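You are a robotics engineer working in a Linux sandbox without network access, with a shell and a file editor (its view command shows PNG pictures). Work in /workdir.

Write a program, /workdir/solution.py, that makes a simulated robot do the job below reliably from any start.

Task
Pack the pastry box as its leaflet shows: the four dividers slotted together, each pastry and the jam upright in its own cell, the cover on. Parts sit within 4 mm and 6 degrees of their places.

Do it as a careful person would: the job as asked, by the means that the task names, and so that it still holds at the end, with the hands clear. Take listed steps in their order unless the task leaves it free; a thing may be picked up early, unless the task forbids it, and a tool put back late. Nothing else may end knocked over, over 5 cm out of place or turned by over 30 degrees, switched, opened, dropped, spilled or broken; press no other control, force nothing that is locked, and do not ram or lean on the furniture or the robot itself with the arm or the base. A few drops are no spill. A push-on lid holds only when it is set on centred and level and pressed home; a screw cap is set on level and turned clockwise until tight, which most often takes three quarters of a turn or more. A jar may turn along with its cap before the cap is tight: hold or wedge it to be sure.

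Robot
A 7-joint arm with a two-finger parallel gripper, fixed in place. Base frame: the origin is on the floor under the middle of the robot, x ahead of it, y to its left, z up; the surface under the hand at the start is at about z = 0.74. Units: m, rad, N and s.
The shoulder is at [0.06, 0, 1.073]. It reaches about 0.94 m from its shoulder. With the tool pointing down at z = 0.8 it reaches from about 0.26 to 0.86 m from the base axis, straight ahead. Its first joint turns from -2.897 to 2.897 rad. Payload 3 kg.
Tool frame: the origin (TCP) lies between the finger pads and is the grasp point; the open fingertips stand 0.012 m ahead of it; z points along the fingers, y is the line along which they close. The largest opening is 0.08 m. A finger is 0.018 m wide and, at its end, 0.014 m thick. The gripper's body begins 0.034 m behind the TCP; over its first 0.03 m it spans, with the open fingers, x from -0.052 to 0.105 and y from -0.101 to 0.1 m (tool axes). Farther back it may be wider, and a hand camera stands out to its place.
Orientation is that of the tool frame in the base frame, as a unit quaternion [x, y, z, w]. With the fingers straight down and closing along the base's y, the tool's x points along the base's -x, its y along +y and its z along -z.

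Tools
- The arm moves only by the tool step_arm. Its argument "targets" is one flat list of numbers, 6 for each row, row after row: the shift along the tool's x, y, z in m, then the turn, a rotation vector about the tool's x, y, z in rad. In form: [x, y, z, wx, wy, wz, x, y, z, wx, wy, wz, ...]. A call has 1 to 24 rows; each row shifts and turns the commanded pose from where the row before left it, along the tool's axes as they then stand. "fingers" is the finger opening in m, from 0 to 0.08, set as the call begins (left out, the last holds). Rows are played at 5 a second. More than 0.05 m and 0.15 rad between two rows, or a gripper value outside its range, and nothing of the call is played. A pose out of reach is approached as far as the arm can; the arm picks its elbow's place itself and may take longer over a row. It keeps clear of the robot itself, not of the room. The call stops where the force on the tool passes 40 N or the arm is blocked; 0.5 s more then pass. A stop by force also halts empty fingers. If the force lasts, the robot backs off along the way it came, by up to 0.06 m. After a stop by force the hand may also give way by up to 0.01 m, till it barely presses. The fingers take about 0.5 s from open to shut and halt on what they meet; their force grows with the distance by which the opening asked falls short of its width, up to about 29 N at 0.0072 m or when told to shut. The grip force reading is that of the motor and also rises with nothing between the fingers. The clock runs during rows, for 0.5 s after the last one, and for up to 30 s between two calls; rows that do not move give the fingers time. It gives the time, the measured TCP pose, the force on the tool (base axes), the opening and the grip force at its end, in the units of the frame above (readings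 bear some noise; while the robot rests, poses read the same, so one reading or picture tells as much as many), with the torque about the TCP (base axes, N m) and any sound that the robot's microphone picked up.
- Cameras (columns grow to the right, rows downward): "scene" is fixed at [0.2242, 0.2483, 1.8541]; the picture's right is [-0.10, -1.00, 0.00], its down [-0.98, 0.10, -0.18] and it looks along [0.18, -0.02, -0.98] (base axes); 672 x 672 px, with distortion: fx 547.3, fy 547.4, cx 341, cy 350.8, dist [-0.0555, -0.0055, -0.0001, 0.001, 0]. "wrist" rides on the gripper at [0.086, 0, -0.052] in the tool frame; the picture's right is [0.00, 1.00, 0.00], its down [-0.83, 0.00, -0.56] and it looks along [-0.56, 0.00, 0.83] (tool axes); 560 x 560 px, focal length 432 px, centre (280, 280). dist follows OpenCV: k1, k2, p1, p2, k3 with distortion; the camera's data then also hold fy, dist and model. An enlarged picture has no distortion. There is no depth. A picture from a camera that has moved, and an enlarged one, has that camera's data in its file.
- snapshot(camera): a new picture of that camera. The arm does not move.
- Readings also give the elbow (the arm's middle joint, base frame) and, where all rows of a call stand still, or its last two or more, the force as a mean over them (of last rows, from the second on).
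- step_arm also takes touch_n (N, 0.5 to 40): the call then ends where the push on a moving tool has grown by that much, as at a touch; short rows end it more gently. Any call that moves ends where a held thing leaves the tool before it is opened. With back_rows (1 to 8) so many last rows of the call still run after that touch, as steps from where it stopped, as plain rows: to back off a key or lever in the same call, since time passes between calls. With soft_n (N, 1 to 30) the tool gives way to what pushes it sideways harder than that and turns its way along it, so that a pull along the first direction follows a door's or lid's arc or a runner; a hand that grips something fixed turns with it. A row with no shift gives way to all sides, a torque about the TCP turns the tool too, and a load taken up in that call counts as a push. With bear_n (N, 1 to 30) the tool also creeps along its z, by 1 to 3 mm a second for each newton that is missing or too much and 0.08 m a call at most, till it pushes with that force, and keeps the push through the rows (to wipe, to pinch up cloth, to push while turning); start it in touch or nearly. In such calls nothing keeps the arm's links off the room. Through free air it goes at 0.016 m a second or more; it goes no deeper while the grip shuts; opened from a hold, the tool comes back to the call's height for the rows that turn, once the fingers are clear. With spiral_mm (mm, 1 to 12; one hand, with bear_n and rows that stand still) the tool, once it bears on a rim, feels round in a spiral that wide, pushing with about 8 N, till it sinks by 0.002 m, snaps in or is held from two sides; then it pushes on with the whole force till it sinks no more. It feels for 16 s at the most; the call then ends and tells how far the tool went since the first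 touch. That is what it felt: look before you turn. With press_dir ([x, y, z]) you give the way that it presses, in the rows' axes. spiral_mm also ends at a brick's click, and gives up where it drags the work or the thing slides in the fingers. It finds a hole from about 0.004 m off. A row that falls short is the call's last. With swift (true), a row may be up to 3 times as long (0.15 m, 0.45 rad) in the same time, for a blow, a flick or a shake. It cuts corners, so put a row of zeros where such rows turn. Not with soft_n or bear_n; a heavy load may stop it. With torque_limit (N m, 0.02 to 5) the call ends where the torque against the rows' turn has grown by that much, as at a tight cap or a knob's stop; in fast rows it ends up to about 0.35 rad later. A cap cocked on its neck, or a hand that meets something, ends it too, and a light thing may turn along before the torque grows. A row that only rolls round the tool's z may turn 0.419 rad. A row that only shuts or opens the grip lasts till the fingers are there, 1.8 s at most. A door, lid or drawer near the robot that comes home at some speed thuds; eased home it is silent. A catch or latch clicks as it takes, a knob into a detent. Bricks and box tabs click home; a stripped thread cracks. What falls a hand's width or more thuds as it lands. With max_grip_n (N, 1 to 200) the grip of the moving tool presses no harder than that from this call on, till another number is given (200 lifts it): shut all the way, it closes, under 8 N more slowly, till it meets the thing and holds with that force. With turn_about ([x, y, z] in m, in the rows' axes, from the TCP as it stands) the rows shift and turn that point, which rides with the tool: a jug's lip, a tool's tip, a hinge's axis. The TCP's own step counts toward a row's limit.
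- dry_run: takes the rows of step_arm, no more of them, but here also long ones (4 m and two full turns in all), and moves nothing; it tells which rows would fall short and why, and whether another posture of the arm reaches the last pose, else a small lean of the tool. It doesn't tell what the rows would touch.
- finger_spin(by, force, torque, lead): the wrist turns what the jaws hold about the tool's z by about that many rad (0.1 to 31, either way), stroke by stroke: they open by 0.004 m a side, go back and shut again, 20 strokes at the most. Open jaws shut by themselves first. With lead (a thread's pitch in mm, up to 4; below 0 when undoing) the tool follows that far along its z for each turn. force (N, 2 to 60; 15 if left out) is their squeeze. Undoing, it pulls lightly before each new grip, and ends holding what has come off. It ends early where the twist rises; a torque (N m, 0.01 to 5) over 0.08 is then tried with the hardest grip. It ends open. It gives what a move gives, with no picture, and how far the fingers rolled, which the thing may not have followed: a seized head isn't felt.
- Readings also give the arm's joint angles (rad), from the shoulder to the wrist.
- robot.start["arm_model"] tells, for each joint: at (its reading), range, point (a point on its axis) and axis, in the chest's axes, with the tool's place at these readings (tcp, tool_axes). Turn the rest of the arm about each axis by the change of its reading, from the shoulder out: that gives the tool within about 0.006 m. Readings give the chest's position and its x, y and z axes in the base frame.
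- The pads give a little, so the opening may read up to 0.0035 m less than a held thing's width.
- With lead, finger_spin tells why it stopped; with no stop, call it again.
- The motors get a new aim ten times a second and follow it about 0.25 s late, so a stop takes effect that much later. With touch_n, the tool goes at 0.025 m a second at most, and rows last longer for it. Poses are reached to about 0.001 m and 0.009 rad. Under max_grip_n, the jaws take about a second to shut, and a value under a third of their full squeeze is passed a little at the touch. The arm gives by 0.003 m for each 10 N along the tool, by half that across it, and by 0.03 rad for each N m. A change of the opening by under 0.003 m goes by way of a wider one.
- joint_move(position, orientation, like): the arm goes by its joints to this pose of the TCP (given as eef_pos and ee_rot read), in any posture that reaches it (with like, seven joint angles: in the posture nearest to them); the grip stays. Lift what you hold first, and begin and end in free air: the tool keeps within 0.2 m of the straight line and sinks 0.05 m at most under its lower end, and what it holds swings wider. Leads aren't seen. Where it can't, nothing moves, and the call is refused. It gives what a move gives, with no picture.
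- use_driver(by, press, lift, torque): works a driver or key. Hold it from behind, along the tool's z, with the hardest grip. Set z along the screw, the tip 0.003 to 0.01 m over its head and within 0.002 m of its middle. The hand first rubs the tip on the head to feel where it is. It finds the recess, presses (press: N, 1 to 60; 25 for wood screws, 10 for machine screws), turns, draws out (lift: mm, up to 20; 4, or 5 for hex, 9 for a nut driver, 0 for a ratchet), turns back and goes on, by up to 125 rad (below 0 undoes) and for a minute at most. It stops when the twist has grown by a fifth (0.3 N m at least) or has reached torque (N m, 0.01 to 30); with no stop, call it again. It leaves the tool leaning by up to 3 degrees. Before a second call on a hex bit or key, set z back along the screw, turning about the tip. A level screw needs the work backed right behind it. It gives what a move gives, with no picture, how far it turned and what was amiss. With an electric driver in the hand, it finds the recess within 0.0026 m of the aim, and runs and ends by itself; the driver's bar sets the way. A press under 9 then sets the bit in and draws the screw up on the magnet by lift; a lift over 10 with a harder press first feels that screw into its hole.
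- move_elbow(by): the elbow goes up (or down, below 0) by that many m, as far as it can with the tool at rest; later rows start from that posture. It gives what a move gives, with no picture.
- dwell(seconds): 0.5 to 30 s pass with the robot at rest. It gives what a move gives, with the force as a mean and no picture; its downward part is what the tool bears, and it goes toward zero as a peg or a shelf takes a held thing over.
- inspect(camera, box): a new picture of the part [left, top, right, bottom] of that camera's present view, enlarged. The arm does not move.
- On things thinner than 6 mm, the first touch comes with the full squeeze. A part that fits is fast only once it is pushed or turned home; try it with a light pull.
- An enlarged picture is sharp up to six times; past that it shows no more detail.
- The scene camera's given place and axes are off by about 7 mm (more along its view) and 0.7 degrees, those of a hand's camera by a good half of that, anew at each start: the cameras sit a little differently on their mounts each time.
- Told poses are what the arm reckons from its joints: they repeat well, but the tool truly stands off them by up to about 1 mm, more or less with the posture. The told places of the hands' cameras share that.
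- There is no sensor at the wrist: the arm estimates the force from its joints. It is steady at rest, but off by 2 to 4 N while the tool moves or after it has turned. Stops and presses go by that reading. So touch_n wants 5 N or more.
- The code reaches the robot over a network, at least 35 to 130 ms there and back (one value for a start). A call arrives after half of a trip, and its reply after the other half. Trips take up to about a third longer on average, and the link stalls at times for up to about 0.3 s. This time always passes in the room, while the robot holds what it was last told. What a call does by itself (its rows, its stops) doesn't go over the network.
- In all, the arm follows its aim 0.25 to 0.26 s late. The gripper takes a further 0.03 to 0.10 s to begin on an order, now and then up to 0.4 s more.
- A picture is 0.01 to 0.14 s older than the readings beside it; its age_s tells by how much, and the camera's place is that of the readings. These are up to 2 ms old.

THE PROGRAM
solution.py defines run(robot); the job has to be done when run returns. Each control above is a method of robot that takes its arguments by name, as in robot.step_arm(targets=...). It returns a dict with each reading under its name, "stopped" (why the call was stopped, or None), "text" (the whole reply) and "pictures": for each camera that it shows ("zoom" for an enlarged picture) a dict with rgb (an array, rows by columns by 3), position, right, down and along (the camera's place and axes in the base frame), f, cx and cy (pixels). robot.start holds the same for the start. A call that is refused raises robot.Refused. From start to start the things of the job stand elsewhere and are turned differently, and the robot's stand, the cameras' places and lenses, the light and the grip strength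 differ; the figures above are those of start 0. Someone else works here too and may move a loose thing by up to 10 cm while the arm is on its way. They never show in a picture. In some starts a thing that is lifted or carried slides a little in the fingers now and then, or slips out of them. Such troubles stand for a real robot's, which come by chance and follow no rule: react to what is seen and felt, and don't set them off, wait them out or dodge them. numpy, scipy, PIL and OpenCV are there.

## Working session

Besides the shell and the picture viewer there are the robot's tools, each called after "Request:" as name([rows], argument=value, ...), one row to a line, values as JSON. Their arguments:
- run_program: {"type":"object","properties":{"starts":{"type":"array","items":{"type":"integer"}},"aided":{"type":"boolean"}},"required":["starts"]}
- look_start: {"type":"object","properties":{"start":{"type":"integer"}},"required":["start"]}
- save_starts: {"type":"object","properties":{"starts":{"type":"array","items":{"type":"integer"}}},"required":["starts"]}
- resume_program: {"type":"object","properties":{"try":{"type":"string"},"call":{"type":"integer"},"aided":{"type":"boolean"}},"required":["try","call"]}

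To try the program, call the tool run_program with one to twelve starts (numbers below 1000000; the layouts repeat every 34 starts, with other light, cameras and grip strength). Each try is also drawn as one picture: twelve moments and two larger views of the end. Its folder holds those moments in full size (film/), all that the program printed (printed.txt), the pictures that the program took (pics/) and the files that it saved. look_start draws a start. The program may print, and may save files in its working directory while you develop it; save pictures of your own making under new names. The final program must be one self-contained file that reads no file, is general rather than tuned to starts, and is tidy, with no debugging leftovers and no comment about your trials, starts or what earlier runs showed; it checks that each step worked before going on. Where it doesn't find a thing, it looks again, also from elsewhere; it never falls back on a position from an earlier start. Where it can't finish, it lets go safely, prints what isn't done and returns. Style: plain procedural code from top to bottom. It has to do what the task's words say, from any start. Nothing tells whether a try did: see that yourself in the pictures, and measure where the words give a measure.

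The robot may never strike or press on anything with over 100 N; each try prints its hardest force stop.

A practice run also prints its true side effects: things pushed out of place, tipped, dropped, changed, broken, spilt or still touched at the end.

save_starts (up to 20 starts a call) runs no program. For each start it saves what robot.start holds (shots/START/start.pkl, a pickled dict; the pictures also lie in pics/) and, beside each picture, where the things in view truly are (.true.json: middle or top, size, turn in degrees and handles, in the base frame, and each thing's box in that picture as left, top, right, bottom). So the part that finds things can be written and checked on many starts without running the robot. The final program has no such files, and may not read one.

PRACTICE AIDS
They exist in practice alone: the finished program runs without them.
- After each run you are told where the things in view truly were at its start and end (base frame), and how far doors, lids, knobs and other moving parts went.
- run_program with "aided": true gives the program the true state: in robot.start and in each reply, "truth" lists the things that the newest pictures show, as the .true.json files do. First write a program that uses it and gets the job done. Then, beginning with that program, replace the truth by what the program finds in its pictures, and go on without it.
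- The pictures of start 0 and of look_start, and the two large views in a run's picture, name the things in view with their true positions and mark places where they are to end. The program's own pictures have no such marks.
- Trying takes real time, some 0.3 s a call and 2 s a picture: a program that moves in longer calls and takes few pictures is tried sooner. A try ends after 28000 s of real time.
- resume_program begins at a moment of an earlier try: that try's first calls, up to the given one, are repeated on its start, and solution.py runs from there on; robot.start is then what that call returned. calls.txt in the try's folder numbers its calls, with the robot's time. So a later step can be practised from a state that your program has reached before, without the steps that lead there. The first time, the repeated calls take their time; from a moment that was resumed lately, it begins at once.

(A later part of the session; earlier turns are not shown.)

```bash
cd /workdir && cat src/p9_job.py
```

```text
# ---------------------------------------------------------------- taking and laying

HOVER = 0.07
GENTLE = 6


def holding(job):
    """The grip that the fingers really have on their load."""
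    return SimpleNamespace(held=inverse(job.hold), width=job.gap)


def in_pads(kind, hold):
    """Where a thing sits in the tool's frame once the pads have closed on it."""
    if kind in PASTRIES:
        return hold
    face = np.eye(3)[np.argmax(np.abs(hold[1, :3]))]
    normal = hold[:3, :3] @ face
    return pose(axes=swing(normal, np.sign(normal[1]) * Y)) @ hold @ pose(-(normal @ hold[:3, 3]) * face)


def raised(job, tool):
    """The pose straight above this one in which the hand carries its load."""
    parts = corners(tool @ job.hold, MODELS[job.held.kind].blocks), corners(tool, HAND)
    return shifted(tool, (job.table + CARRY - np.vstack(parts)[:, 2].min()) * Z)


def way_out(job):
    """The least shift from which a pastry rises clear of what overhangs it."""
    load, blocks = job.held, MODELS[job.held.kind].blocks

    def worth(shift):
        rising = min(room_of(job, shifted(load.pose, shift + rise * MM * Z), blocks, [load])
                     for rise in (4, 11, 18, 25))
        beside = room_for_hand(job, shifted(job.tool, shift + 2 * MM * Z), job.gap, [load]) + 3 * MM
        return min(rising, beside, 4 * MM) - 0.2 * np.linalg.norm(shift)

    shifts = [far * MM * level(angle) for far in (0, 4, 8, 12, 16) for angle in np.arange(8) * np.pi / 4]
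    return max(shifts, key=worth) if load.kind in PASTRIES and not over_box(job, load.pose) else 0 * Z


def feel_down(job, tool):
    """Goes to a pose until something is touched; a stop that was for no touch does not come twice."""
    for _ in range(2):
        move(job, [tool], touch_n=GENTLE)
        if apart(job.tool, tool)[0] < 3 * MM:
            return True
    return False


def approach(job, plan, views):
    """Comes to hover over the planned grip, looking at the thing until its place is sure."""
    thing, grip, take = plan.thing, plan.grip, plan.take
    for _ in range(3):
        aim = thing.pose
        if not travel(job, shifted(aim @ grip.pose, HOVER * take.way)):
            return None
        views = views + [look(job)]
        there = refit(job, thing, views[-1:], 6 * MM)
        if there is False or (there is None and not refit(job, thing, views, 6 * MM)):
            lose(job, thing)
            return None
        refit(job, thing, views, 2 * MM)
        for other in job.things:
            if other.kind in ("pan", "cover") and other is not thing and spread(other.pose, aim) < 0.25:
                refit(job, other, views, 2 * MM)
        take = taking(job, thing, grip)
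        far, angle = apart(aim, thing.pose)
        if take is None or (far < 3 * MM and angle < 0.1):
            break
    return take


def take_hold(job, thing, width, true):
    """Shuts the fingers on the thing; tells whether they hold it."""
    set_fingers(job, 0, GENTLE if thing.kind in PASTRIES else 2 * GENTLE if is_flat(thing) else 200)
    less, more = (2, 1) if thing.kind not in PASTRIES else (5, 5) if true else (12, 8)
    if not width - less * MM < job.gap < width + more * MM:
        return False
    if thing.kind in PASTRIES:
        job.gripped, line = look(job), measured(job)[:3, 1]
        thing.pose = centred = shifted(thing.pose, line * (line @ (measured(job) - thing.pose)[:3, 3]))
        there = refit(job, thing, [job.gripped], 0 if true else 12 * MM)
        far, angle = apart(centred, thing.pose)
        if true:
            thing.pose = pose(centred[:3, 3], between(centred, thing.pose, 0.5)[:3, :3])
            if there is False or far > 4.5 * MM or angle > 0.1:
                return False
    thing.studied = False
    job.held, job.hold = thing, in_pads(thing.kind, inverse(measured(job)) @ thing.pose)
    return True


def lift(job):
    loose = shifted(job.tool, 2 * MM * Z)
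    aside = shifted(loose, way_out(job))
    move(job, [loose, aside, raised(job, aside)], 1)


def surround(job, plan, views):
    """Brings the open fingers round the thing as planned; gives the way they came, or None if that failed."""
    take = approach(job, plan, views)
    if take is None:
        return None
    tool = plan.thing.pose @ plan.grip.pose
    move(job, [shifted(tool, HOVER * take.way)], 0, fingers=float(take.gap))
    set_fingers(job, take.gap)
    if feel_down(job, tool):
        return take
    plan.thing.spoilt.append(tool)
    move(job, [shifted(job.tool, HOVER * take.way)])
    return None


def grasp(job, plan, views):
    """Grips the thing as planned; tells whether the fingers hold it."""
    thing, grip, take = plan.thing, plan.grip, surround(job, plan, views)
    if take is None:
        return False
    if is_upright(thing) and thing not in contents(job) and thing is not propped_cover(job):
        thing.origin = thing.pose
    tool = thing.pose @ grip.pose
    if is_flat(thing):
        move(job, [shifted(tool, -3.5 * MM * Z)])
    if take_hold(job, thing, grip.width, grip.true):
        return True
    set_fingers(job, take.gap)
    thing.spoilt.append(tool)
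    move(job, [shifted(job.tool, HOVER * take.way)])
    return False


def check_hold(job, view):
    """Sees whether a pastry has slid between the pads, and notes where it sits now; tells how far it went.
    A brioche is too smooth to show that."""
    if job.held.kind not in PASTRIES or job.held.kind == "brioche":
        return 0
    slide, job.gripped = slide_between(job, job.gripped, view), view
    job.hold = slide @ job.hold
    job.held.pose = measured(job) @ job.hold
    return np.linalg.norm(apply(slide, 10 * MM * Z) - 10 * MM * Z) + 0.02 * apart(slide, np.eye(4))[1]


def check_box(job, view):
    """Fits the box anew, or finds it again; tells whether this view was enough."""
    box = known(job, "box")
    if refit(job, box, [view], 5 * MM):
        return True
    if not refit(job, box, overlook(job, box.pose[:3, 3])):
        lose(job, box)
        find_missing(job, "box")
    return False


def hover_over(job, aim):
    """Carries the load to above its goal and lines it up there; gives the way to lay it, or None."""
    thing, lay = job.held, None
    for _ in range(5):
        goal = aim() if job.held else None
        last, lay = lay, goal is not None and laying(job, thing, holding(job), goal)
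        if not lay:
            break
        if last and apart(last.tool, lay.tool)[0] < 3 * MM and apart(last.tool, lay.tool)[1] < 0.05:
            return lay
        if not travel(job, raised(job, lay.tool)):
            break
        view = look(job)
        check_hold(job, view)
        if thing.kind != "cover" and over_box(job, lay.end) and not check_box(job, view):
            lay = None
    return None


def lower(job, lay):
    """Lowers a pastry to where it is let go; tells whether it got there without sliding."""
    boxed = over_box(job, lay.end)
    move(job, [shifted(lay.tool, (job.tool[2, 3] - lay.tool[2, 3]) * Z)], 1)
    feel_down(job, lay.tool)
    if job.held is None or job.tool[2, 3] - lay.tool[2, 3] > (6 if boxed else 15) * MM:
        return False
    return not boxed or check_hold(job, look(job)) < 3.5 * MM


def ease_in(job, lay):
    """Eases a divider or the cover onto its seat, feeling about where it meets an edge; tells whether it got there."""
    height = 27 * MM
    if not feel_down(job, shifted(lay.tool, height * Z)):
        return False
    for along, across in ((0, 0), (1, 0), (-1, 0), (0, 1), (0, -1), (2, 0), (-2, 0)):
        seat = shifted(lay.tool, lay.end[:3, :3] @ (along, across, 0) * 1.2 * MM)
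        line_up(job, shifted(seat, height * Z))
        move(job, [shifted(seat, rise * Z) for rise in np.arange(-1.5 * MM, height, 2.5 * MM)[::-1]], touch_n=GENTLE)
        short = job.tool[2, 3] - seat[2, 3]
        if job.held is None or short < 5 * MM:
            move(job, [shifted(job.tool, -short * Z)], 1)
            return job.held is not None
        height = short + 4 * MM
        move(job, [shifted(job.tool, 4 * MM * Z)], 1)
    return False


def let_go(job, gap):
    """Opens the fingers and rises clear of what they held."""
    thing, job.held = job.held, None
    set_fingers(job, gap)
    move(job, [shifted(job.tool, HOVER * Z)])
    return thing


def check_laid(job, thing):
    """Sees where a thing has come to rest, and loses it if it does not stand as it was laid."""
    def stands(views, reach):
        if thing in contents(job) and thing.kind != "cover":
            refit(job, known(job, "box"), views, 3 * MM)
        return (refit(job, thing, views, reach)
                and (thing.kind not in PASTRIES or thing.match * likeness(job, thing, views) > 0.65))

    there = thing.kind != "cover" and stands([look(job)], (2 if thing.kind in DIVIDERS else 7) * MM)
    if there and thing.kind in PASTRIES:
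        return
    set_fingers(job, WIDE)
    views = overlook(job, thing.pose[:3, 3], 0.28)
    if not (there or stands(views, 7 * MM)):
        lose(job, thing)
    if thing.kind in DIVIDERS and known(job, "box"):
        refit(job, known(job, "box"), views, 3 * MM)
        check_dividers(job, views)


def lay_down(job, aim):
    """Brings the load to its goal and sees where it has come to rest; tells whether it let go there.
    The cover hides its goal, so that another try would know no better."""
    for _ in range(1 if job.held.kind == "cover" else 3):
        lay = hover_over(job, aim)
        if lay is None:
            break
        if (lower if job.held.kind in PASTRIES else ease_in)(job, lay):
            thing = let_go(job, lay.gap)
            thing.pose = pose(np.r_[thing.pose[:2, 3], lay.end[2, 3]],
                              swing(thing.pose[:3, :3] @ lay.end[2, :3], Z) @ thing.pose[:3, :3])
            (check_laid if lay.end[2, 2] > 0.9999 else lose)(job, thing)
            return True
        move(job, [raised(job, job.tool) if job.held else shifted(job.tool, HOVER * Z)])
    return False


def nudge(job, plan, views, goal):
    """Slides a pastry over the floor to the middle of its cell."""
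    thing, grip = plan.thing, plan.grip
    if surround(job, plan, views):
        twist = np.clip(grip.overturn * twist_to(thing, goal), -0.5, 0.5)
        set_fingers(job, grip.width, GENTLE)
        end = pose(np.r_[goal[:2, 3], thing.pose[2, 3]], turn(twist * Z) @ thing.pose[:3, :3])
        move(job, [end @ grip.pose], touch_n=2 * GENTLE)
        set_fingers(job, grip.width + 6 * MM)
        move(job, [shifted(job.tool, HOVER * Z)])
        thing.pose = between(thing.pose, end, 0.8 / grip.overturn)
        check_laid(job, thing)


def stand_up(job, spot):
    """Drops a flat divider against the rack's rails, tips it upright between the fingers and lifts it."""
    thing, lay = job.held, hover_over(job, lambda: spot)
    if lay is None:
        return
    feel_down(job, lay.tool)
    if job.held is None:
        return
    job.held = None
    set_fingers(job, 26 * MM)
    foot = np.r_[spot[:2, 3], job.table] + 0.8 * MM * spot[:3, 2]
    thing.pose = pose(foot + 10 * MM * Z, swing(spot[:3, 2], Z) @ spot[:3, :3])
    pinched = foot + (inverse(spot) @ lay.tool)[0, 3] * spot[:3, 0]
    low, deep, high = (pose(pinched + (12 + tips) * MM * Z, lay.tool[:3, :3]) for tips in (1.5, 5, 14))
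    move(job, [shifted(job.tool, 5 * MM * Z), high], fingers=36 * MM)
    feel_down(job, deep)
    move(job, [low])
    set_fingers(job, 0, GENTLE)
    set_fingers(job, 0)
    move(job, [high])
    move(job, [deep], touch_n=GENTLE)
    set_fingers(job, 7 * MM)
    if feel_down(job, deep) and take_hold(job, thing, 3 * MM, True):
        lift(job)
    else:
        let_go(job, 26 * MM)
        lose(job, thing)


def set_down_here(job):
    """Lowers the load until it touches something, and lets go of it."""
    lowest = corners(job.held.pose, MODELS[job.held.kind].blocks)[:, 2].min()
    move(job, [shifted(job.tool, (job.table - lowest) * Z)], touch_n=GENTLE)
    if job.held:
        lose(job, let_go(job, job.gap + 8 * MM))


def put_away(job):
    """Sets the load down on a free place, or back where it came from."""
    thing = job.held
    if thing.kind not in PASTRIES and thing.origin is not None:
        lay_down(job, lambda: thing.origin)
    for release in releases(thing, holding(job))[:20] if job.held else ():
        if job.held and (spot := parking(job, thing, holding(job), release, free_spots(job, thing))) is not None:
            lay_down(job, lambda: spot)
    if job.held:
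        set_down_here(job)


# ---------------------------------------------------------------- the job

def places_in_box():
    """What goes where in the box's frame, in the leaflet's order."""
    places = [("long divider", pose((0, s * CELL[1] / 2, FLOOR + 10 * MM))) for s in (1, -1)]
    places += [("short divider", pose((s * CELL[0] / 2, 0, FLOOR + 10 * MM), turn(np.pi / 2 * Z))) for s in (-1, 1)]
    for row, kinds in enumerate(ROWS):
        places += [(kind, pose(CELL * (column - 1, 1 - row, 0) + FLOOR * Z)) for column, kind in enumerate(kinds)]
    return [SimpleNamespace(kind=kind, pose=where, tries=0, mends=0)
            for kind, where in places + [("cover", pose(2 * MM * Z))]]


def goal_of(job, place):
    return known(job, "box").pose @ place.pose if known(job, "box") else None


def occupant(job, place):
    """The thing of the right kind that stands in or close to this place, if there is one."""
    return next((thing for thing in contents(job) if thing.kind == place.kind and is_upright(thing)
                 and apart(thing.pose, goal_of(job, place))[0] < 15 * MM), None)


def misfit(job, place):
    """How far a place's occupant is off, as a share of the 4 mm and 6 degrees that are allowed,
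    or for a long divider of the play that the slots of the short ones leave."""
    thing = occupant(job, place)
    if thing is None:
        return np.inf
    local, twist = inverse(goal_of(job, place)) @ thing.pose, abs(twist_to(thing, goal_of(job, place)))
    angle = np.hypot(twist, np.arccos(np.clip(local[2, 2], -1, 1)))
    slots = abs(local[1, 3]) + twist * CELL[0] / 2 if thing.kind == "long divider" else 0
    return max(np.linalg.norm(local[:3, 3]) / (4 * MM), angle / np.radians(6), slots / (1.5 * MM))


def slidable(job, place):
    """A place's occupant, if it is better slid than lifted to where it belongs."""
    thing = occupant(job, place)
    if thing and thing.kind in CAGES and thing.pose[2, 2] > 0.995 and abs(twist_to(thing, goal_of(job, place))) < 0.35:
        return thing
    return None


def next_place(job):
    """The first place that is empty or worth mending; the more mends have failed, the more is let pass."""
    return next((place for place in job.places if misfit(job, place) > (0.75, 1, 1, 1, 99)[min(place.mends, 4)]), None)


def next_move(job, place):
    """A plan toward filling a place. What is in the way in the box, or has fallen into it, comes first."""
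    packed, there = [occupant(job, other) for other in job.places], occupant(job, place)
    loose = [thing for thing in job.things if thing.kind in PASTRIES + DIVIDERS and thing not in packed]
    if (cover := propped_cover(job)) and cover.origin is not None and (plan := best_plan(job, [cover], cover.origin)):
        plan.spot = cover.origin
        return plan
    if place.kind == "long divider" and (across := [thing for thing in contents(job) if thing.kind == "short divider"]):
        return side_step(job, across, None, loose)
    strays = [thing for thing in loose if thing in contents(job)]
    strays.sort(key=lambda thing: spread(thing.pose, goal_of(job, place)))
    own = [there] if there else [thing for thing in job.things if thing.kind == place.kind and thing not in packed]
    loose += [thing for thing in job.things if thing.kind == "cover" and thing not in contents(job)]
    if strays:
        own = [thing for thing in own if thing in strays]
        loose += [thing for thing in packed if thing and thing.kind in PASTRIES]
    elif there and there is slidable(job, place):
        return nudging(job, there, goal_of(job, place))
    return (best_plan(job, own, goal_of(job, place))
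            or side_step(job, own or strays, goal_of(job, place) if own else None, loose))


def fill(job, place):
    """One move toward filling a place in the box."""
    place.mends += occupant(job, place) is not None
    plan, lost = next_move(job, place), len(job.lost)
    if plan is None:
        for thing in list(job.things):
            thing.spoilt = []
            if thing.kind == place.kind and thing in job.things and thing not in contents(job):
                refresh(job, overlook(job, thing.pose[:3, 3], 0.25, 2), thing.pose)
        return
    set_fingers(job, WIDE)
    views = overlook(job, plan.thing.pose[:3, 3], spin=posture(plan.thing.pose @ plan.grip.pose)[3])
    refresh(job, views, plan.thing.pose)
    if is_flat(plan.thing):
        read_slots(job, plan.thing, views)
    plan = next_move(job, place) if len(job.lost) == lost else None
    if plan is None:
        return
    thing, spot = plan.thing, plan.spot
    if spot is None and thing is slidable(job, place):
        nudge(job, plan, views, goal_of(job, place))
        return
    if not grasp(job, plan, views):
        return
    lift(job)
    if job.held and is_flat(thing) and spot[2, 3] > job.table + 8 * MM:
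        stand_up(job, spot)
        spot = None
    if job.held and (spot is not None or thing.kind == place.kind):
        lay_down(job, lambda: goal_of(job, place) if spot is None else spot)
    if job.held:
        put_away(job)


def look_over_box(job):
    """Makes sure of the box and of all that is in it before it is covered."""
    box = known(job, "box")
    set_fingers(job, WIDE)
    views = overlook(job, box.pose[:3, 3], 0.3, 2)
    if not refit(job, box, views, 5 * MM):
        lose(job, box)
    check_dividers(job, views)
    check_contents(job, views)
    for thing in contents(job):
        if thing.kind in PASTRIES and not thing.studied and thing.match * likeness(job, thing, views) < 0.65:
            lose(job, thing)


def run(robot):
    scene = robot.start["pictures"]["scene"]
    aim = scene["position"] + np.array(scene["along"]) * (TABLE - scene["position"][2]) / scene["along"][2]
    job = SimpleNamespace(robot=robot, reading=robot.start, gap=robot.start["finger_gap"],
                          held=None, hold=None, gripped=None, things=[], lost=[], riders=[], places=places_in_box(),
                          side=bearing(aim - SHOULDER), surveys=0,
                          mount=MOUNT, doubt=4 * MM, table=TABLE, neutral=np.zeros(3))
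    job.tool = measured(job)
    try:
        get_bearings(job)
        for kind in PASTRIES + ("cover",):
            if missing(job, kind):
                find_missing(job, kind)
        while place := next_place(job):
            place.tries += 1
            if place.tries > 12 or sum(other.tries for other in job.places) > 48:
                raise RuntimeError(f"the {place.kind} did not get into its place")
            if job.lost or missing(job, place.kind):
                find_missing(job, place.kind)
            if place.kind == "cover" and known(job, "box") and not occupant(job, place) and not propped_cover(job):
                look_over_box(job)
            if known(job, "box") and next_place(job) is place:
                fill(job, place)
    except Exception as trouble:
        print("Stopped:", trouble)
        if job.held:
            set_down_here(job)
    undone = [place.kind for place in job.places if misfit(job, place) > 1]
    print("Not in place: " + ", ".join(undone) if undone else "The box is packed.")
```

```bash
cd /workdir && cat src/p4_search.py
```

```text
# ---------------------------------------------------------------- searching pictures for things

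GRID = 2.5 * MM
WAIST = 16 * MM * Z


def open_pixels(job, view, hiders):
    """The part of a picture that neither the fingers nor these things cover."""
    mask = np.ones(view.maps.shape[:2], np.uint8)
    solids = [(view.tool, grown(finger_blocks(view.gap), job.doubt))]
    for frame, blocks in solids + [(thing.pose, MODELS[thing.kind].blocks) for thing in hiders]:
        for points in corners(frame, blocks).reshape(-1, 8, 3):
            if apply(inverse(eye(job, view)), points)[:, 2].min() > 5 * MM:
                cv2.fillConvexPoly(mask, cv2.convexHull(project(job, view, points).astype(np.int32)), 0)
    return cv2.erode(mask, np.ones((7, 7)), borderValue=0)


def skin(job, thing, view):
    """Points on the surface of a pastry, one for every few pixels in which this view shows it."""
    camera = inverse(thing.pose) @ eye(job, view)
    pixels = 4 * np.argwhere((open_pixels(job, view, []) > open_pixels(job, view, [thing]))[::4, ::4])[:, ::-1]
    rays = np.c_[(pixels - view.centre) / view.f, np.ones(len(pixels))] @ camera[:3, :3].T
    depth = np.full(len(rays), np.inf)
    for points, _ in MODELS[thing.kind].lumps:
        faces = ConvexHull(points).equations
        slant = rays @ faces[:, :3].T
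        meets = (0.8 * MM - faces @ camera[:, 3]) / slant
        enter, leave = np.where(slant < 0, meets, -np.inf).max(1), np.where(slant > 0, meets, np.inf).min(1)
        depth = np.minimum(depth, np.where(enter < leave, enter, np.inf))
    return apply(thing.pose, camera[:3, 3] + (rays * depth[:, None])[np.isfinite(depth)])


def fine_lines(view):
    """The pattern of fine lines that a view shows, whatever the light."""
    maps = cv2.GaussianBlur(view.maps, (0, 0), 1.2)
    steep = np.minimum(np.hypot(cv2.Sobel(maps, cv2.CV_32F, 0, 1), cv2.Sobel(maps, cv2.CV_32F, 1, 0)).sum(2), 0.6)
    return cv2.GaussianBlur(steep, (0, 0), 1.5) - cv2.GaussianBlur(steep, (0, 0), 6)


def slide_between(job, first, second):
    """How the held pastry has shifted and turned in the plane of the pads from one view to another."""
    def pattern(lines, slide):
        pixels = project(job, first, apply(first.tool @ slide, local)[None]).astype(np.float32)
        found = cv2.remap(lines, pixels, None, cv2.INTER_LINEAR)[0]
        return unit(found - found.mean())

    points = skin(job, new_thing(job.held.kind, first.tool @ job.hold), first)
    local = apply(inverse(first.tool), points)
    local = local[in_sight(job, first, points, job.held) & in_sight(job, second, apply(second.tool, local), job.held)]
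    if len(local) < 150:
        return np.eye(4)
    before, lines, best = pattern(fine_lines(first), np.eye(4)), fine_lines(second), np.zeros(3)
    for size, ticks in ((1.3, (4, 4, 9)), (0.5, (2, 2, 2)), (0.2, (2, 2, 2))):
        steps = best + size * np.array(list(itertools.product(*(range(-k, k + 1) for k in ticks))))
        slides = [pose((x * MM, 0, (z + 10) * MM), turn(0.05 * a * Y)) @ pose(-10 * MM * Z) for x, z, a in steps]
        alike = np.array([pattern(lines, slide) @ before for slide in slides])
        index = np.argmax(alike - 0.004 * np.linalg.norm(steps, axis=1))
        best = steps[index]
    return slides[index] if alike[index] > pattern(lines, np.eye(4)) @ before + 0.12 else np.eye(4)


def new_chart(job, views, middle, reach, hiders=()):
    """A square of the counter, to be drawn from above at any height out of these views."""
    count = int(2 * reach / GRID)
    return SimpleNamespace(views=views, masks=[open_pixels(job, view, hiders) for view in views],
                           origin=np.array(middle[:2]) - count / 2 * GRID, count=count, layers={}, answers={})


def layer(job, chart, height):
    """Colours and their slopes on a level plane, each spot from the view that sees it most steeply."""
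    if height not in chart.layers:
        steps = np.arange(chart.count) * GRID
        spots = np.dstack([*np.meshgrid(chart.origin[0] + steps, chart.origin[1] + steps),
                           np.full((chart.count,) * 2, job.table + height * MM)]).astype(np.float32)
        drawn, best = np.zeros((chart.count, chart.count, 9), np.float32), np.full(spots.shape[:2], np.inf)
        for view, mask in zip(chart.views, chart.masks):
            camera = eye(job, view)[:3, 3]
            pixels = np.clip(project(job, view, spots), -9, 2000).astype(np.float32)
            smooth = cv2.GaussianBlur(view.maps, (0, 0), 0.3 * GRID * view.f / (camera[2] - job.table))
            colours = cv2.remap(smooth, pixels, None, cv2.INTER_LINEAR)
            colours -= np.float32([view.usual[0], job.neutral[1], 0])
            far = np.hypot(spots[..., 0] - camera[0], spots[..., 1] - camera[1]) + 0.3 * camera[2]
            use = (cv2.remap(mask, pixels, None, cv2.INTER_NEAREST) > 0) & (far < best)
            slopes = [cv2.Sobel(colours, cv2.CV_32F, *way, scale=0.25) for way in ((1, 0), (0, 1))]
            np.copyto(drawn, np.dstack([colours, *slopes]), where=use[..., None])
            best[use] = far[use]
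        chart.layers[height] = np.ascontiguousarray(drawn.transpose(2, 0, 1)), np.isfinite(best)
    return chart.layers[height]


def has_colour(colour, light, redness):
    """From 0 to 1, given brightness and redness over what is usual in the picture."""
    return np.clip((-redness / 0.3 - 0.5, (redness - 0.08) / 0.15, light / 0.3 - 0.3)[colour], 0, 1)


def answer(job, chart, height, style, heading):
    """How well each spot shows an edge of this contrast and heading, or with no heading this colour."""
    key = height, style, heading
    if key not in chart.answers:
        drawn, shown = layer(job, chart, height)
        if heading is None:
            worth = has_colour(style, drawn[0], drawn[1])
        else:
            c, s = np.float32(level(heading * np.pi / 12)[:2])
            across, along = c * drawn[3:6] + s * drawn[6:], c * drawn[6:] - s * drawn[3:6]
            weights = CONTRASTS[style]
            strength = (np.tensordot(weights[:3], across, 1) + np.tensordot(weights[3:], np.abs(across), 1)
                        - 1.5 * np.tensordot(np.abs(weights[:3]) + weights[3:], np.abs(along), 1))
            worth = cv2.blur(cv2.dilate(np.clip(strength / 0.2, 0, 1), np.ones((3, 3))), (2, 2))
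        chart.answers[key] = np.pad(np.uint8(100 * np.where(shown, worth, 0.25)), 100, constant_values=25)
    return chart.answers[key]


def marks_of(job, kind, rest):
    """What a thing lying so shows from above: rows of (x, y, height, style, heading, weight)."""
    above = SimpleNamespace(tool=pose(Z, turn(np.pi * X)) @ inverse(job.mount), f=1000, centre=np.zeros(2))
    rows = visible_edges(job, new_thing(kind, rest), above)
    rows = rows[np.abs(rows[:, 5]) < 0.6]
    rows = rows[np.linspace(0, len(rows) - 1, min(len(rows), 90)).astype(int)]
    normal = np.cross(rows[:, 3:6], Z)
    normal *= np.where(np.sum(normal * rows[:, 6:9], axis=1, keepdims=True) < 0, -1, 1)
    patches = MODELS[kind].patches
    return np.vstack([np.c_[rows[:, :3], rows[:, 9], bearing(normal.T), np.full(len(rows), 1 / len(rows))],
                      np.c_[apply(rest, patches[:, :3]), patches[:, 3], np.full(len(patches), np.nan), patches[:, 4]]])


def sweep(job, chart, kind, rest, most):
    """The likeliest poses of such a thing on the chart, best first."""
    shape, marks = MODELS[kind], marks_of(job, kind, rest)
    period = shape.period if abs(rest[2, 2]) > 0.99 else 2 * np.pi
    coarse = 6 if shape.size < 0.15 else 12
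    heights = [int(h) for h in np.rint(marks[:, 2] / MM / coarse) * coarse]
    best, facing = np.full((chart.count,) * 2, -np.inf, np.float32), np.zeros((chart.count,) * 2)
    for angle in np.linspace(0, period, max(1, int(period * shape.size / (5 * MM))), endpoint=False):
        cells = np.clip(np.rint(marks[:, :2] @ turn(angle * Z)[:2, :2].T / GRID), -100, 100).astype(int) + 100
        score = np.zeros_like(best)
        for weight in np.unique(marks[:, 5]):
            total = np.zeros(best.shape, np.uint16)
            for i in np.nonzero(marks[:, 5] == weight)[0]:
                heading = None if np.isnan(marks[i, 4]) else round((marks[i, 4] + angle) * 12 / np.pi) % 24
                x, y = cells[i]
                total += answer(job, chart, heights[i], int(marks[i, 3]), heading)[y:y + chart.count, x:x + chart.count]
            score += total * np.float32(weight / 100)
        facing[score > best] = angle
        best = np.maximum(best, score)
    found = []
    ys, xs = np.nonzero(best == ndimage.maximum_filter(best, 9))
    for i in np.argsort(-best[ys, xs]):
        place = np.r_[chart.origin + GRID * np.array([xs[i], ys[i]]), job.table]
        thing = new_thing(kind, pose(place, turn(facing[ys[i], xs[i]] * Z)) @ rest)
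        thing.score = best[ys[i], xs[i]] / np.maximum(marks[:, 5], 0).sum()
        if all(spread(thing.pose, other.pose) > 12 * MM for other in found):
            found.append(thing)
        if len(found) == most:
            break
    return found


def missing(job, kind):
    return COUNTS[kind] - sum(thing.kind == kind for thing in job.things)


def lacking(job, kinds, family):
    return [kind for kind in family if kind in kinds and missing(job, kind)]


def known(job, kind):
    return next((thing for thing in job.things if thing.kind == kind), None)


def ground(job, place):
    """The height of what a thing at this place stands on."""
    for kind, half, height in (("box", (93, 78), 3), ("pan", (115, 128), 1.3), ("rack", (68, 62), 2)):
        holder = known(job, kind)
        if holder and np.all(np.abs(apply(inverse(holder.pose), place)[:2]) < np.array(half) * MM):
            return job.table + height * MM
    return job.table


def settle(job, thing):
    """Sets a part's height by what it stands on."""
    if thing.kind in DIVIDERS + PASTRIES:
        rest = max(MODELS[thing.kind].rests, key=lambda rest: rest[2, :3] @ thing.pose[2, :3])
        thing.pose = shifted(thing.pose, (ground(job, thing.pose[:3, 3]) + rest[2, 3] - thing.pose[2, 3]) * Z)
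    return thing


def judge(job, thing, views, reach, ways=SLIDING):
    """Fits a pastry, and lowers its match as far as its top looks unlike its kind."""
    fit(job, thing, views, reach, ways, apply(thing.pose, WAIST))
    thing.match *= likeness(job, thing, views)
    return thing


def fit_large(job, thing, views):
    """Until the camera is calibrated the views disagree, even in height, and the best of them judges the match."""
    fit(job, fit(job, thing, views, 20 * MM), views, 6 * MM)
    if job.doubt > MM and thing.seen:
        twins = [fit(job, new_thing(thing.kind, thing.pose), [view], 10 * MM, FREE[[0, 1, 2, 5]]) for view in views]
        thing.match = max(twin.match * min(1, twin.seen / (0.8 * thing.seen)) for twin in twins)
    return thing


def upright_at(job, views, place, kind):
    """Upright pastries of this kind, facing every way, fitted to what lies at this place."""
    guesses = [settle(job, new_thing(kind, pose(place, turn(angle * Z))))
               for angle in np.arange(0, max(MODELS[kind].period, 0.1), np.pi / 4)]
    return [judge(job, guess, views, 9 * MM) for guess in guesses if likeness(job, guess, views) > 0.45]


def filling(job, thing, views):
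    """From a half to 1, how far every baked lump of a pastry shows brown within its outline."""
    shares = [1]
    for points, contrast in MODELS[thing.kind].lumps:
        inner = apply(thing.pose, 0.7 * points[::5] + 0.3 * points.mean(0))
        brown = [has_colour(IS_BROWN, 0, sample(view, project(job, view, inner)[None])[0, :, 1] - job.neutral[1] - 0.12)
                 for view in views]
        shares.append(np.mean(brown) if contrast == BAKED else 1)
    return 0.5 + 0.5 * min(shares)


def roll_in(job, thing, views, reaches):
    """Turns and shifts a pastry from far off onto the strongest edges near its outline."""
    stiffness = np.repeat([1, MODELS[thing.kind].size ** 2], 3) / (8 * MM) ** 2
    for reach in np.array(reaches) * MM:
        found, middle = probe(job, thing, views, reach), apply(thing.pose, WAIST)
        if found is None:
            break
        offset, strength = peaks(found)
        step = solve(slopes_of(found, middle), offset, strength, np.full(len(offset), reach / 3), stiffness)
        thing.pose = moved(thing.pose, step, middle)
        sunk = ground(job, middle) - apply(thing.pose, crust(thing.kind)[::4])[:, 2].min()
        thing.pose = shifted(thing.pose, max(0, sunk - MM) * Z)
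        thing.match = np.mean(np.minimum(strength / 0.12, 1) * np.exp(-8 * (offset / reach) ** 2))
    thing.match *= likeness(job, thing, views) ** 0.3 * filling(job, thing, views)
    return thing


def lying_at(job, views, place, kind):
    """Pastries of this kind, tipped every way, fitted to what lies at this place; the best first."""
    def best(guesses):
        return sorted(guesses, key=lambda guess: -guess.match)

    middle, guesses = np.r_[place[:2], ground(job, place) + 0.02], []
    for reaches in ((14, 10, 8, 6), (8, 8, 6, 6)):
        guesses += [roll_in(job, new_thing(kind, pose(middle, axes) @ pose(-WAIST)), views, reaches)
                    for axes in Rotation.create_group("I").as_matrix()]
        middle = apply(best(guesses)[0].pose, WAIST)
    guesses = [roll_in(job, guess, views, (6, 6, 4, 4)) for guess in best(guesses)[:16]]
    guesses = [judge(job, guess, views, 0, FREE) for guess in best(guesses)[:8] + upright_at(job, views, place, kind)]
    for guess in guesses:
        guess.match *= filling(job, guess, views)
    return best(guess for guess in guesses
                if -4 * MM < apply(guess.pose, crust(kind))[:, 2].min() - ground(job, place) < 30 * MM)


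def has_room(job, guess, play=0):
    """Whether a guess keeps out of the counter and of the known things, and repeats none of them."""
    mates = [other for other in job.things if guess.kind in DIVIDERS and other.kind in DIVIDERS]
    overlap = -room_of(job, guess.pose, MODELS[guess.kind].blocks, mates)
    if guess.kind in DIVIDERS:
        overlap = max(overlap, job.table - corners(guess.pose, MODELS[guess.kind].blocks)[:, 2].min())
    return (overlap - play < (2.5 if guess.kind in DIVIDERS else 6 if is_upright(guess) else 9) * MM
            and not any(alongside(guess, other) for other in mates))


def admit(job, guesses, least):
    """Adds the best of these guesses to the known things, as far as such things are missing."""
    for guess in sorted(guesses, key=lambda guess: -credit(job, guess)):
        in_view = 0.25 if guess.kind in LARGE else 0.45
        if credit(job, guess) > least and missing(job, guess.kind) and guess.seen > in_view and has_room(job, guess):
            job.things.append(guess)


def credit(job, guess):
    """A guess's match, lowered where it lies far from the other things of the job."""
    holder = (guess.kind in PASTRIES and known(job, "pan")) or known(job, "box")
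    return guess.match - (2 * max(0, spread(holder.pose, guess.pose) - 0.46) if holder else 0)


def alongside(a, b):
    """Whether two dividers would be much the same piece."""
    local = inverse(a.pose) @ b.pose
    return abs(local[0, 0]) > 0.9 and abs(local[0, 3]) < 0.12 and np.hypot(*local[1:3, 3]) < 9 * MM


def pastry_spots(job, chart):
    """Places on the chart where something like a pastry lies and none is known, the likeliest first."""
    spots = [spot for kind in ("brioche", "jam", "chocolate roll") for spot in sweep(job, chart, kind, np.eye(4), 14)]
    taken, found = [thing.pose @ pose(WAIST) for thing in job.things if thing.kind in PASTRIES], []
    for spot in sorted(spots, key=lambda spot: -spot.score):
        if all(spread(spot.pose, place) > 12 * MM for place in taken):
            taken.append(spot.pose)
            found.append(spot)
    return found


def fit_fallen(job, thing, views, reaches):
    """Fits a divider that may be tilted, and lowers its match as far as it is hidden or not brown."""
    for reach in reaches:
        fit(job, thing, views, reach * MM, np.kron(np.eye(2), thing.pose[:3, :3].T)[[0, 1, 2, 4, 5]])
    spine = apply(thing.pose, np.linspace(-0.95, 0.95, 24)[:, None] * MODELS[thing.kind].size * X + 5 * MM * Z)
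    redness = np.concatenate([sample(view, project(job, view, spine)[None])[0, in_sight(job, view, spine, thing), 1]
                              for view in views] + [[0]])
    thing.match *= has_colour(IS_BROWN, 0, redness - job.neutral[1] - 0.12).mean() * min(1, thing.seen / 0.75)
    return thing


def fallen_dividers(job, chart, kind):
    """Dividers of this kind, upright, flat or leaning, that may lie on top of other things; the best first."""
    guesses, rests = [], [*MODELS[kind].rests, pose(10 * MM * Z, turn(0.6 * X))]
    for rest, (rise, pitch) in itertools.product(rests, ((4, 0), (15, 0.15), (22, 0))):
        spots = sweep(job, chart, kind, pose(rise * MM * Z, turn(pitch * Y)) @ rest, 40)
        spots = [spot for spot in spots if has_room(job, spot, 12 * MM)]
        guesses += [fit_fallen(job, spot, chart.views, (12, 4)) for spot in spots[:10]]
    for _ in range(2):
        guesses = sorted(guesses, key=lambda guess: -guess.match)[:12]
        for guess in guesses[:4]:
            along, rolls = guess.pose[:3, 0], (-0.15, 0, 0.15) if 0.2 < abs(guess.pose[2, 1]) < 0.95 else (0,)
            for roll, pitch, slide in itertools.product(rolls, (-0.12, 0, 0.12), (-0.025, 0, 0.025)):
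                twist = np.r_[slide * along, roll * along + pitch * np.cross(Z, along)]
                start = moved(guess.pose, twist, guess.pose[:3, 3])
                guesses.append(fit_fallen(job, new_thing(kind, start), chart.views, (12, 4)))
    return sorted((guess for guess in guesses if has_room(job, guess)), key=lambda guess: -guess.match)


def fallen_cover(job, chart):
    """The likeliest pose of a cover that may lie aslant on top of other things."""
    guesses = [guess for rise in (0, 18, 36) for guess in sweep(job, chart, "cover", pose(rise * MM * Z), 2)]
    for guess, reach in itertools.product(guesses, (24, 12, 5)):
        fit(job, guess, chart.views, reach * MM, FREE, apply(guess.pose, 49 * MM * Z))
    cover = max(guesses, key=lambda guess: guess.match * min(1, guess.seen / 0.4))
    read_heading(job, cover, chart.views)
    return cover


def find_upright(job, chart, kinds):
    """Finds the missing dividers and pastries of these kinds that stand upright."""
    admit(job, [fit(job, settle(job, guess), chart.views, 9 * MM) for kind in lacking(job, kinds, DIVIDERS)
                for guess in sweep(job, chart, kind, MODELS[kind].rests[0], 12)], 0.78)
    if kinds := lacking(job, kinds, PASTRIES):
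        admit(job, [guess for spot in pastry_spots(job, chart) if spot.score > 0.6
                    for kind in kinds for guess in upright_at(job, chart.views, spot.pose[:3, 3], kind)], 0.7)


def discover(job, views, middle, reach, kinds):
    """Searches the views for the missing things of these kinds, from the large to the small."""
    chart = new_chart(job, views, middle, reach)
    for kind in lacking(job, kinds, LARGE):
        guesses = sweep(job, chart, kind, MODELS[kind].rests[0], 4)
        admit(job, [fit_large(job, guess, views) for guess in guesses if guess.score > 0.5], 0.6)
        if kind == "cover" and known(job, kind):
            read_heading(job, known(job, kind), views)
    chart = new_chart(job, views, middle, reach, [t for t in job.things if t.kind in ("leaflet", "cover")])
    find_upright(job, chart, kinds)
    return chart
```

```bash
cd /workdir && cat src/p8_scene.py src/p7_motion.py
```

```text
# ---------------------------------------------------------------- keeping track of the things

def survey_counter(job, width=1.0):
    """Views of the counter from high above; each survey looks from other places than the last."""
    shift, radius, distance = ((0, 0.62, 0.52), (0.25, 0.55, 0.45), (0.1, 0.7, 0.45))[job.surveys % 3]
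    job.surveys += 1
    sides = job.side + np.arange(-width - shift, width + 0.3, 0.5)
    set_fingers(job, WIDE)
    views = []
    for side in sides[::-1] if posture(job.tool)[0] > job.side else sides:
        spot = SHOULDER * (1, 1, 0) + radius * level(side) + job.table * Z
        if abs(side) < 2.3 and travel(job, viewpoint(spot, 3.1, 0.65, distance)):
            views.append(look(job))
    return views


def look_round_box(job, box):
    """Views of the box from all sides and at several slants."""
    views, target = [], box.pose[:3, 3] + 0.01 * Z
    for spin, pitch, distance in ((3, 0, 0.3), (3, 0.45, 0.26), (2.2, 0.1, 0.21), (1.5, 0.3, 0.32),
                                  (0.3, -0.1, 0.3), (0, 0.5, 0.26), (-0.6, 0.1, 0.21), (-1.3, 0, 0.3)):
        tool = viewpoint(target, spin, pitch, distance)
        if can_look(job, tool, target) and travel(job, tool):
            views.append(look(job))
    return views


def get_bearings(job):
    """Finds the box, calibrates the camera on it, and then finds all the other things."""
    move(job, [shifted(job.tool, (job.table + 0.4 - job.tool[2, 3]) * Z)])
    for width in (1.0, 1.0, 1.5, 2.0):
        views = survey_counter(job, width)
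        middle = SHOULDER + 0.5 / width * level(job.side)
        job.things, job.neutral = [], np.median([view.usual for view in views], axis=0)
        discover(job, views, middle, 0.7 * width ** 0.5, ("leaflet", "box", "cover"))
        box = known(job, "box")
        if box is None or (missing(job, "leaflet") and width < 2):
            continue
        close = look_round_box(job, box)
        job.things = [box]
        if calibrate(job, box, close + views) >= 5:
            job.doubt = MM
            read_heading(job, box, close)
            discover(job, views, middle, 0.7 * width ** 0.5, LARGE)
            discover(job, views + close, middle, 0.7 * width ** 0.5, PASTRIES)
            return
        job.mount, job.table = MOUNT, TABLE
    job.things = []
    raise RuntimeError("the box was not found")


def over_box(job, frame):
    box = known(job, "box")
    return box is not None and np.all(np.abs(apply(inverse(box.pose), frame[:3, 3])[:2]) < INSIDE)


def contents(job):
    """The things that are in or on the box."""
    return [thing for thing in job.things
            if thing.kind != "box" and thing is not job.held and over_box(job, thing.pose)]


def propped_cover(job):
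    """The cover, if it rests on other things and neither on the counter nor on its seat."""
    cover = known(job, "cover")
    return cover if cover and cover.pose[2, 3] > job.table + 4.5 * MM else None


def lose(job, thing):
    """Notes that a thing is no longer where it was; the box takes along what it holds."""
    if thing.kind == "box":
        job.riders = contents(job)
        job.things = [other for other in job.things if other not in job.riders]
    job.things.remove(thing)
    job.lost.append(thing)


def refit(job, thing, views, reach=4 * MM):
    """Fits a known thing anew. True if it is seen there, False if it is gone, None if that can't be told."""
    before, riders = thing.pose, contents(job) if thing.kind == "box" else []
    fit(job, thing, views, 0 if thing.kind in PASTRIES and not is_upright(thing) else reach)
    if thing.match < 0.5 or thing.seen < (0.55 if thing.kind in PASTRIES else 0.08):
        thing.pose = before
        return False if thing.seen > 0.5 and thing.match < 0.4 else None
    for rider in riders:
        rider.pose = thing.pose @ inverse(before) @ rider.pose
    return True


def refresh(job, views, around):
    """Fits the loose things near a place anew, and loses those that are gone. The box has to be known
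    better than a glimpse of its corner can tell."""
    loose = [thing for thing in job.things
             if thing is not job.held and thing.kind != "leaflet" and thing not in contents(job)]
    for thing in sorted(loose, key=lambda thing: -MODELS[thing.kind].size):
        near = spread(thing.pose, around) < MODELS[thing.kind].size + (0 if thing.kind == "box" else 0.2)
        if near and refit(job, thing, views) is False:
            lose(job, thing)


def check_contents(job, views):
    """Fits the pastries in the box anew, and loses those that are not where they were laid."""
    for thing in contents(job):
        if thing.kind in PASTRIES and refit(job, thing, views, 6 * MM) is False:
            lose(job, thing)


def check_dividers(job, views):
    """Loses the dividers in the box that no longer stand where they were set."""
    for thing in contents(job):
        if thing.kind in DIVIDERS and is_upright(thing):
            start = thing.pose
            fit(job, thing, views, 2 * MM).pose = start
            if thing.seen > 0.5 and thing.match < 0.58:
                lose(job, thing)


def study_dividers(job, chart, kinds):
    """Sees from close by how the missing dividers lie, where the chart shows one or where one was lost."""
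    places = [guess.pose[:3, 3] for kind in lacking(job, kinds, DIVIDERS)
              for guess in fallen_dividers(job, chart, kind)[:1] if guess.match > 0.35]
    for place in places + [thing.pose[:3, 3] for thing in job.lost if thing.kind in DIVIDERS]:
        if (wanted := lacking(job, kinds, DIVIDERS)) and (views := look_closely(job, place)):
            close = new_chart(job, views, place, 0.16)
            admit(job, [guess for kind in wanted for guess in fallen_dividers(job, close, kind)], 0.55)


def study_pastries(job, chart, kinds):
    """Sees from close by how the missing pastries lie, where the chart shows something like one."""
    def promise(spot):
        return spot.score - 0.6 * min([0.25] + [spread(spot.pose, thing.pose) for thing in job.lost])

    spots = pastry_spots(job, chart) if lacking(job, kinds, PASTRIES) else []
    spots = [spot for spot in sorted(spots, key=promise, reverse=True) if spot.score > 0.7]
    for _ in range(3):
        if not spots or not (kinds := lacking(job, PASTRIES, PASTRIES)):
            return
        near = [spot.pose[:3, 3] for spot in spots if spread(spot.pose, spots[0].pose) < 25 * MM]
        spots = [spot for spot in spots if spread(spot.pose, spots[0].pose) >= 25 * MM]
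        views = look_closely(job, np.mean(near, axis=0))
        guesses = [guess for place in near[:2] for kind in kinds if views
                   for guess in lying_at(job, views, place, kind)]
        for guess in guesses:
            guess.studied = True
            if guess.pose[2, 2] > 0.99 and guess.pose[2, 3] < ground(job, guess.pose[:3, 3]) + 3 * MM:
                guess.pose = pose(guess.pose[:3, 3], swing(guess.pose[:3, 2], Z) @ guess.pose[:3, :3])
                guess.pose = fit(job, settle(job, new_thing(guess.kind, guess.pose)), views, 2 * MM).pose
        admit(job, guesses, 0.5)


def take_stock(job, views, middle, reach, kinds):
    """Adds what the views show of the missing things, the box first. A part that was lost may have
    fallen over, so that it gets a close look."""
    if missing(job, "box"):
        discover(job, views, middle, reach, ["box"])
        box, old = known(job, "box"), next(thing for thing in job.lost if thing.kind == "box")
        if box is None:
            return
        if box.pose[:3, 0] @ old.pose[:3, 0] < 0:
            box.pose = turned_round(box.pose)
        for rider in job.riders:
            rider.pose = box.pose @ inverse(old.pose) @ rider.pose
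        job.things += job.riders
    lost = [thing.kind for thing in job.lost]
    kinds = list(kinds) + lost
    chart = discover(job, views, middle, reach, [kind for kind in kinds if kind in LARGE or kind not in lost])
    if not job.held:
        study_dividers(job, chart, kinds)
        study_pastries(job, chart, kinds)
        find_upright(job, chart, lost)
    job.lost = [thing for thing in job.lost if missing(job, thing.kind)]


def search_at(job, place, kinds):
    """Looks for the missing things of these kinds around a place."""
    views, rack = overlook(job, place, 0.34, 2), known(job, "rack")
    for lost in job.lost:
        if lost.kind == "cover" and missing(job, "cover"):
            cover = fallen_cover(job, new_chart(job, views, place, 0.3))
            cover.origin = lost.origin
            job.things += [cover] if cover.match > 0.62 and cover.seen > 0.3 else []
    refresh(job, views, pose(place))
    check_contents(job, views)
    if set(kinds) & set(DIVIDERS) and rack and spread(rack.pose, pose(place)) < 0.08:
        job.things.remove(rack)
        discover(job, views, place, 0.2, ["rack"])
        job.things += [rack] * missing(job, "rack")
    take_stock(job, views, place, 0.25, kinds)


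def find_missing(job, kind):
    """Looks where things were last seen, then at the rack or in the box, then all over the counter."""
    def wanted():
        return [other for other in ("box", kind) if missing(job, other)] + [thing.kind for thing in job.lost]

    if not job.held:
        set_fingers(job, WIDE)
    for thing in list(job.lost):
        if missing(job, thing.kind):
            search_at(job, thing.pose[:3, 3], [thing.kind])
    if kind in DIVIDERS and missing(job, kind) and known(job, "rack"):
        search_at(job, known(job, "rack").pose[:3, 3], DIVIDERS)
    if wanted() and not job.held:
        if job.lost and known(job, "box"):
            search_at(job, known(job, "box").pose[:3, 3], wanted())
        if wanted():
            take_stock(job, survey_counter(job), SHOULDER + 0.5 * level(job.side), 0.7, wanted() + list(PASTRIES))
    job.things += [thing for thing in job.lost if thing.kind in ("pan", "rack")]
    job.lost = [thing for thing in job.lost if missing(job, thing.kind)]
# ---------------------------------------------------------------- moving and looking

WIDE = 0.08
CARRY = 0.055


def measured(job):
    return pose(job.reading["eef_pos"], Rotation.from_quat(job.reading["ee_rot"]).as_matrix())


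def move(job, path, rest=3, **options):
    """Leads the tool straight from pose to pose; tells whether it got to the last without a stop."""
    rows, at = [], job.tool
    for goal in path:
        far, angle = apart(at, goal)
        for left in range(int(max(far / 0.04, angle / 0.13)) + 1, 0, -1):
            before, at = at, between(at, goal, 1 / left)
            step = inverse(before) @ at
            rows.append(np.r_[step[:3, 3], turn_of(step[:3, :3])])
    rows += [np.zeros(6)] * rest
    for first in range(0, len(rows), 24):
        job.reading = job.robot.step_arm(targets=np.ravel(rows[first:first + 24]).tolist(), **options)
        if job.reading["stopped"]:
            break
    far, angle = apart(at, measured(job))
    arrived = not job.reading["stopped"] and far < 3 * MM and angle < 0.03
    job.tool = between(at, measured(job), 0.5 if arrived else 1)
    if job.held:
        job.held.pose = measured(job) @ job.hold
        if job.reading["stopped"] and job.reading["finger_force"] < 2:
            job.reading = job.robot.step_arm(targets=[0.0] * 36)
        if job.reading["finger_gap"] < 0.45 * job.gap:
            lose(job, job.held)
            job.held = None
    return arrived


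def line_up(job, tool):
    """Comes to rest at a pose close by, more exactly than a single move does."""
    for _ in range(4):
        move(job, [tool])
        if spread(measured(job), tool) < 0.3 * MM:
            break


def set_fingers(job, gap, force=200):
    """Opens or shuts the fingers and waits until they have come to rest."""
    job.gap = min(gap, WIDE)
    move(job, [], 3, fingers=float(job.gap), max_grip_n=force)
    for _ in range(4):
        before = job.reading["finger_gap"]
        if abs(before - job.gap) < MM or job.held:
            break
        move(job, [], 1)
        if abs(job.reading["finger_gap"] - before) < 0.4 * MM:
            break
    job.gap = job.reading["finger_gap"]


def room_on_way(job, tool):
    """How far the hand and its load stay from the known things and from any low unknown one."""
    room, lowest = room_for_hand(job, tool, job.gap, [job.held]), corners(tool, finger_blocks(job.gap))[:, 2].min()
    if job.held:
        load = tool @ job.hold, MODELS[job.held.kind].blocks
        room, lowest = min(room, room_of(job, *load, [job.held])), min(lowest, corners(*load)[:, 2].min())
    return min(room, lowest - job.table - 0.04) if strain(tool) < 1.4 else -1


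def route(job, goal):
    """The way to a pose: round about the shoulder, and higher or farther in where that is needed."""
    start, end = posture(job.tool), posture(goal)
    enough = min(0.02, room_on_way(job, job.tool), room_on_way(job, goal)) - 3 * MM
    best, most = None, -np.inf
    for rise, radius in ((0, 1), (0, 0.6), (0, 0.5), (0.02, 1), (0.04, 0.7), (0.04, 0.55), (0.04, 0.45),
                         (0.09, 0.6), (0.15, 0.45), (0.3, 0.45)):
        stances = [start, start.copy(), end.copy(), end]
        for via in stances[1:3]:
            via[4:] *= 1 if via[1] < radius else 0.5
            via[1:3] = min(via[1], radius), max(start[2], end[2]) + rise
        path = []
        for a, b in zip(stances, stances[1:]):
            count = int(np.linalg.norm((b - a) * (a[1], 1, 1, 0.3, 0.3, 0.3, 0.3)) / 0.033 + 0.97)
            path += [tool_at(a + (b - a) * (i + 1) / count) for i in range(count)]
        path = path[:-1] + [goal]
        room = min(room_on_way(job, tool) for tool in path)
        if room > most:
            best, most = path, room
        if room >= enough:
            break
    return best


def mend_posture(job):
    """Brings the elbow back above the arm where it has wandered to the side."""
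    if abs(job.reading["joint angles"][2]) > 0.45:
        side, _, _, spin = posture(job.tool)[:4]
        try:
            if room_on_way(job, job.tool) > 0.07:
                job.robot.joint_move(position=job.reading["eef_pos"], orientation=job.reading["ee_rot"],
                                     like=[float(side), 0, 0, 2.2, 0, 0.8, float(-spin)])
            else:
                job.robot.move_elbow(by=0.3)
        except job.robot.Refused:
            pass
        move(job, [])


def travel(job, goal):
    """Goes to a pose through free air; tells whether it got there, with its load if it had one."""
    load = job.held
    for wander in (0.9, np.inf):
        arrived = move(job, route(job, goal))
        if job.held is not load:
            return False
        if (not arrived and apart(job.tool, goal)[0] > 3 * MM) or abs(job.reading["joint angles"][2]) > wander:
            side, radius, height, spin = posture(job.tool)[:4]
            easy = np.r_[side, np.clip(radius, 0.45, 0.6), max(height, job.table + 0.2), spin, 0, 0, 0]
            move(job, route(job, tool_at(easy)))
        mend_posture(job)
        if apart(job.tool, goal)[0] < 3 * MM and apart(job.tool, goal)[1] < 0.05:
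            return job.held is load
    return False


def look(job):
    picture = job.robot.snapshot(camera="wrist")["pictures"]["wrist"]
    return new_view(picture, job.reading["eef_pos"], job.reading["finger_gap"])


def viewpoint(target, spin, pitch, distance):
    """The tool pose from which the camera has this point in the middle of its picture."""
    axes = downward(bearing(target - SHOULDER) + spin) @ turn(pitch * Y)
    return pose(target - axes @ (distance * MOUNT[:3, 2] + MOUNT[:3, 3]), axes)


def can_look(job, tool, target):
    camera = (tool @ MOUNT)[:3, 3]
    return (strain(tool) < 0.8 and room_on_way(job, tool) > 0.025
            and not any(behind(thing.pose, MODELS[thing.kind].blocks, target[None], camera)[0]
                        for thing in job.things if thing.kind == "leaflet"))


def overlook(job, place, distance=0.3, count=1, spin=None):
    """Views of a place on the counter from above, each from another side."""
    target, views = np.r_[place[:2], job.table + 0.02], []
    for _ in range(count):
        wish = posture(job.tool)[3] if spin is None or views else spin
        options = []
        for turned, pitch, extra in itertools.product(np.arange(-1.6, 3.3, 0.4), (0.6, 0.35, 0.1), (0, 0.08)):
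            tool = viewpoint(target, turned, pitch, distance + extra)
            again = max([0] + [np.pi - apart(tool, view.tool)[1] for view in views])
            options.append((0.4 * abs(turned - wish) + 2 * abs(pitch - 0.4) + 10 * extra + 1.2 * again, tool))
        tool = next((tool for _, tool in sorted(options, key=lambda option: option[0])
                     if can_look(job, tool, target)), None)
        if tool is not None and travel(job, tool):
            views.append(look(job))
    return views


def look_closely(job, place):
    """Slanting views of a place from close by, all the way round."""
    target, views = np.r_[place[:2], job.table + 0.02], []
    for spin in sorted((-1.5, 0, 1.5, 3), reverse=bool(posture(job.tool)[3] > 0.8)):
        tools = [viewpoint(target, spin + turned, pitch, distance)
                 for pitch, distance in ((-0.15, 0.18), (0, 0.2), (0.15, 0.22), (0.35, 0.24))
                 for turned in (0, 0.4, -0.4)]
        tool = next((tool for tool in tools if can_look(job, tool, target)), None)
        if tool is not None and travel(job, tool):
            views.append(look(job))
    return views
```

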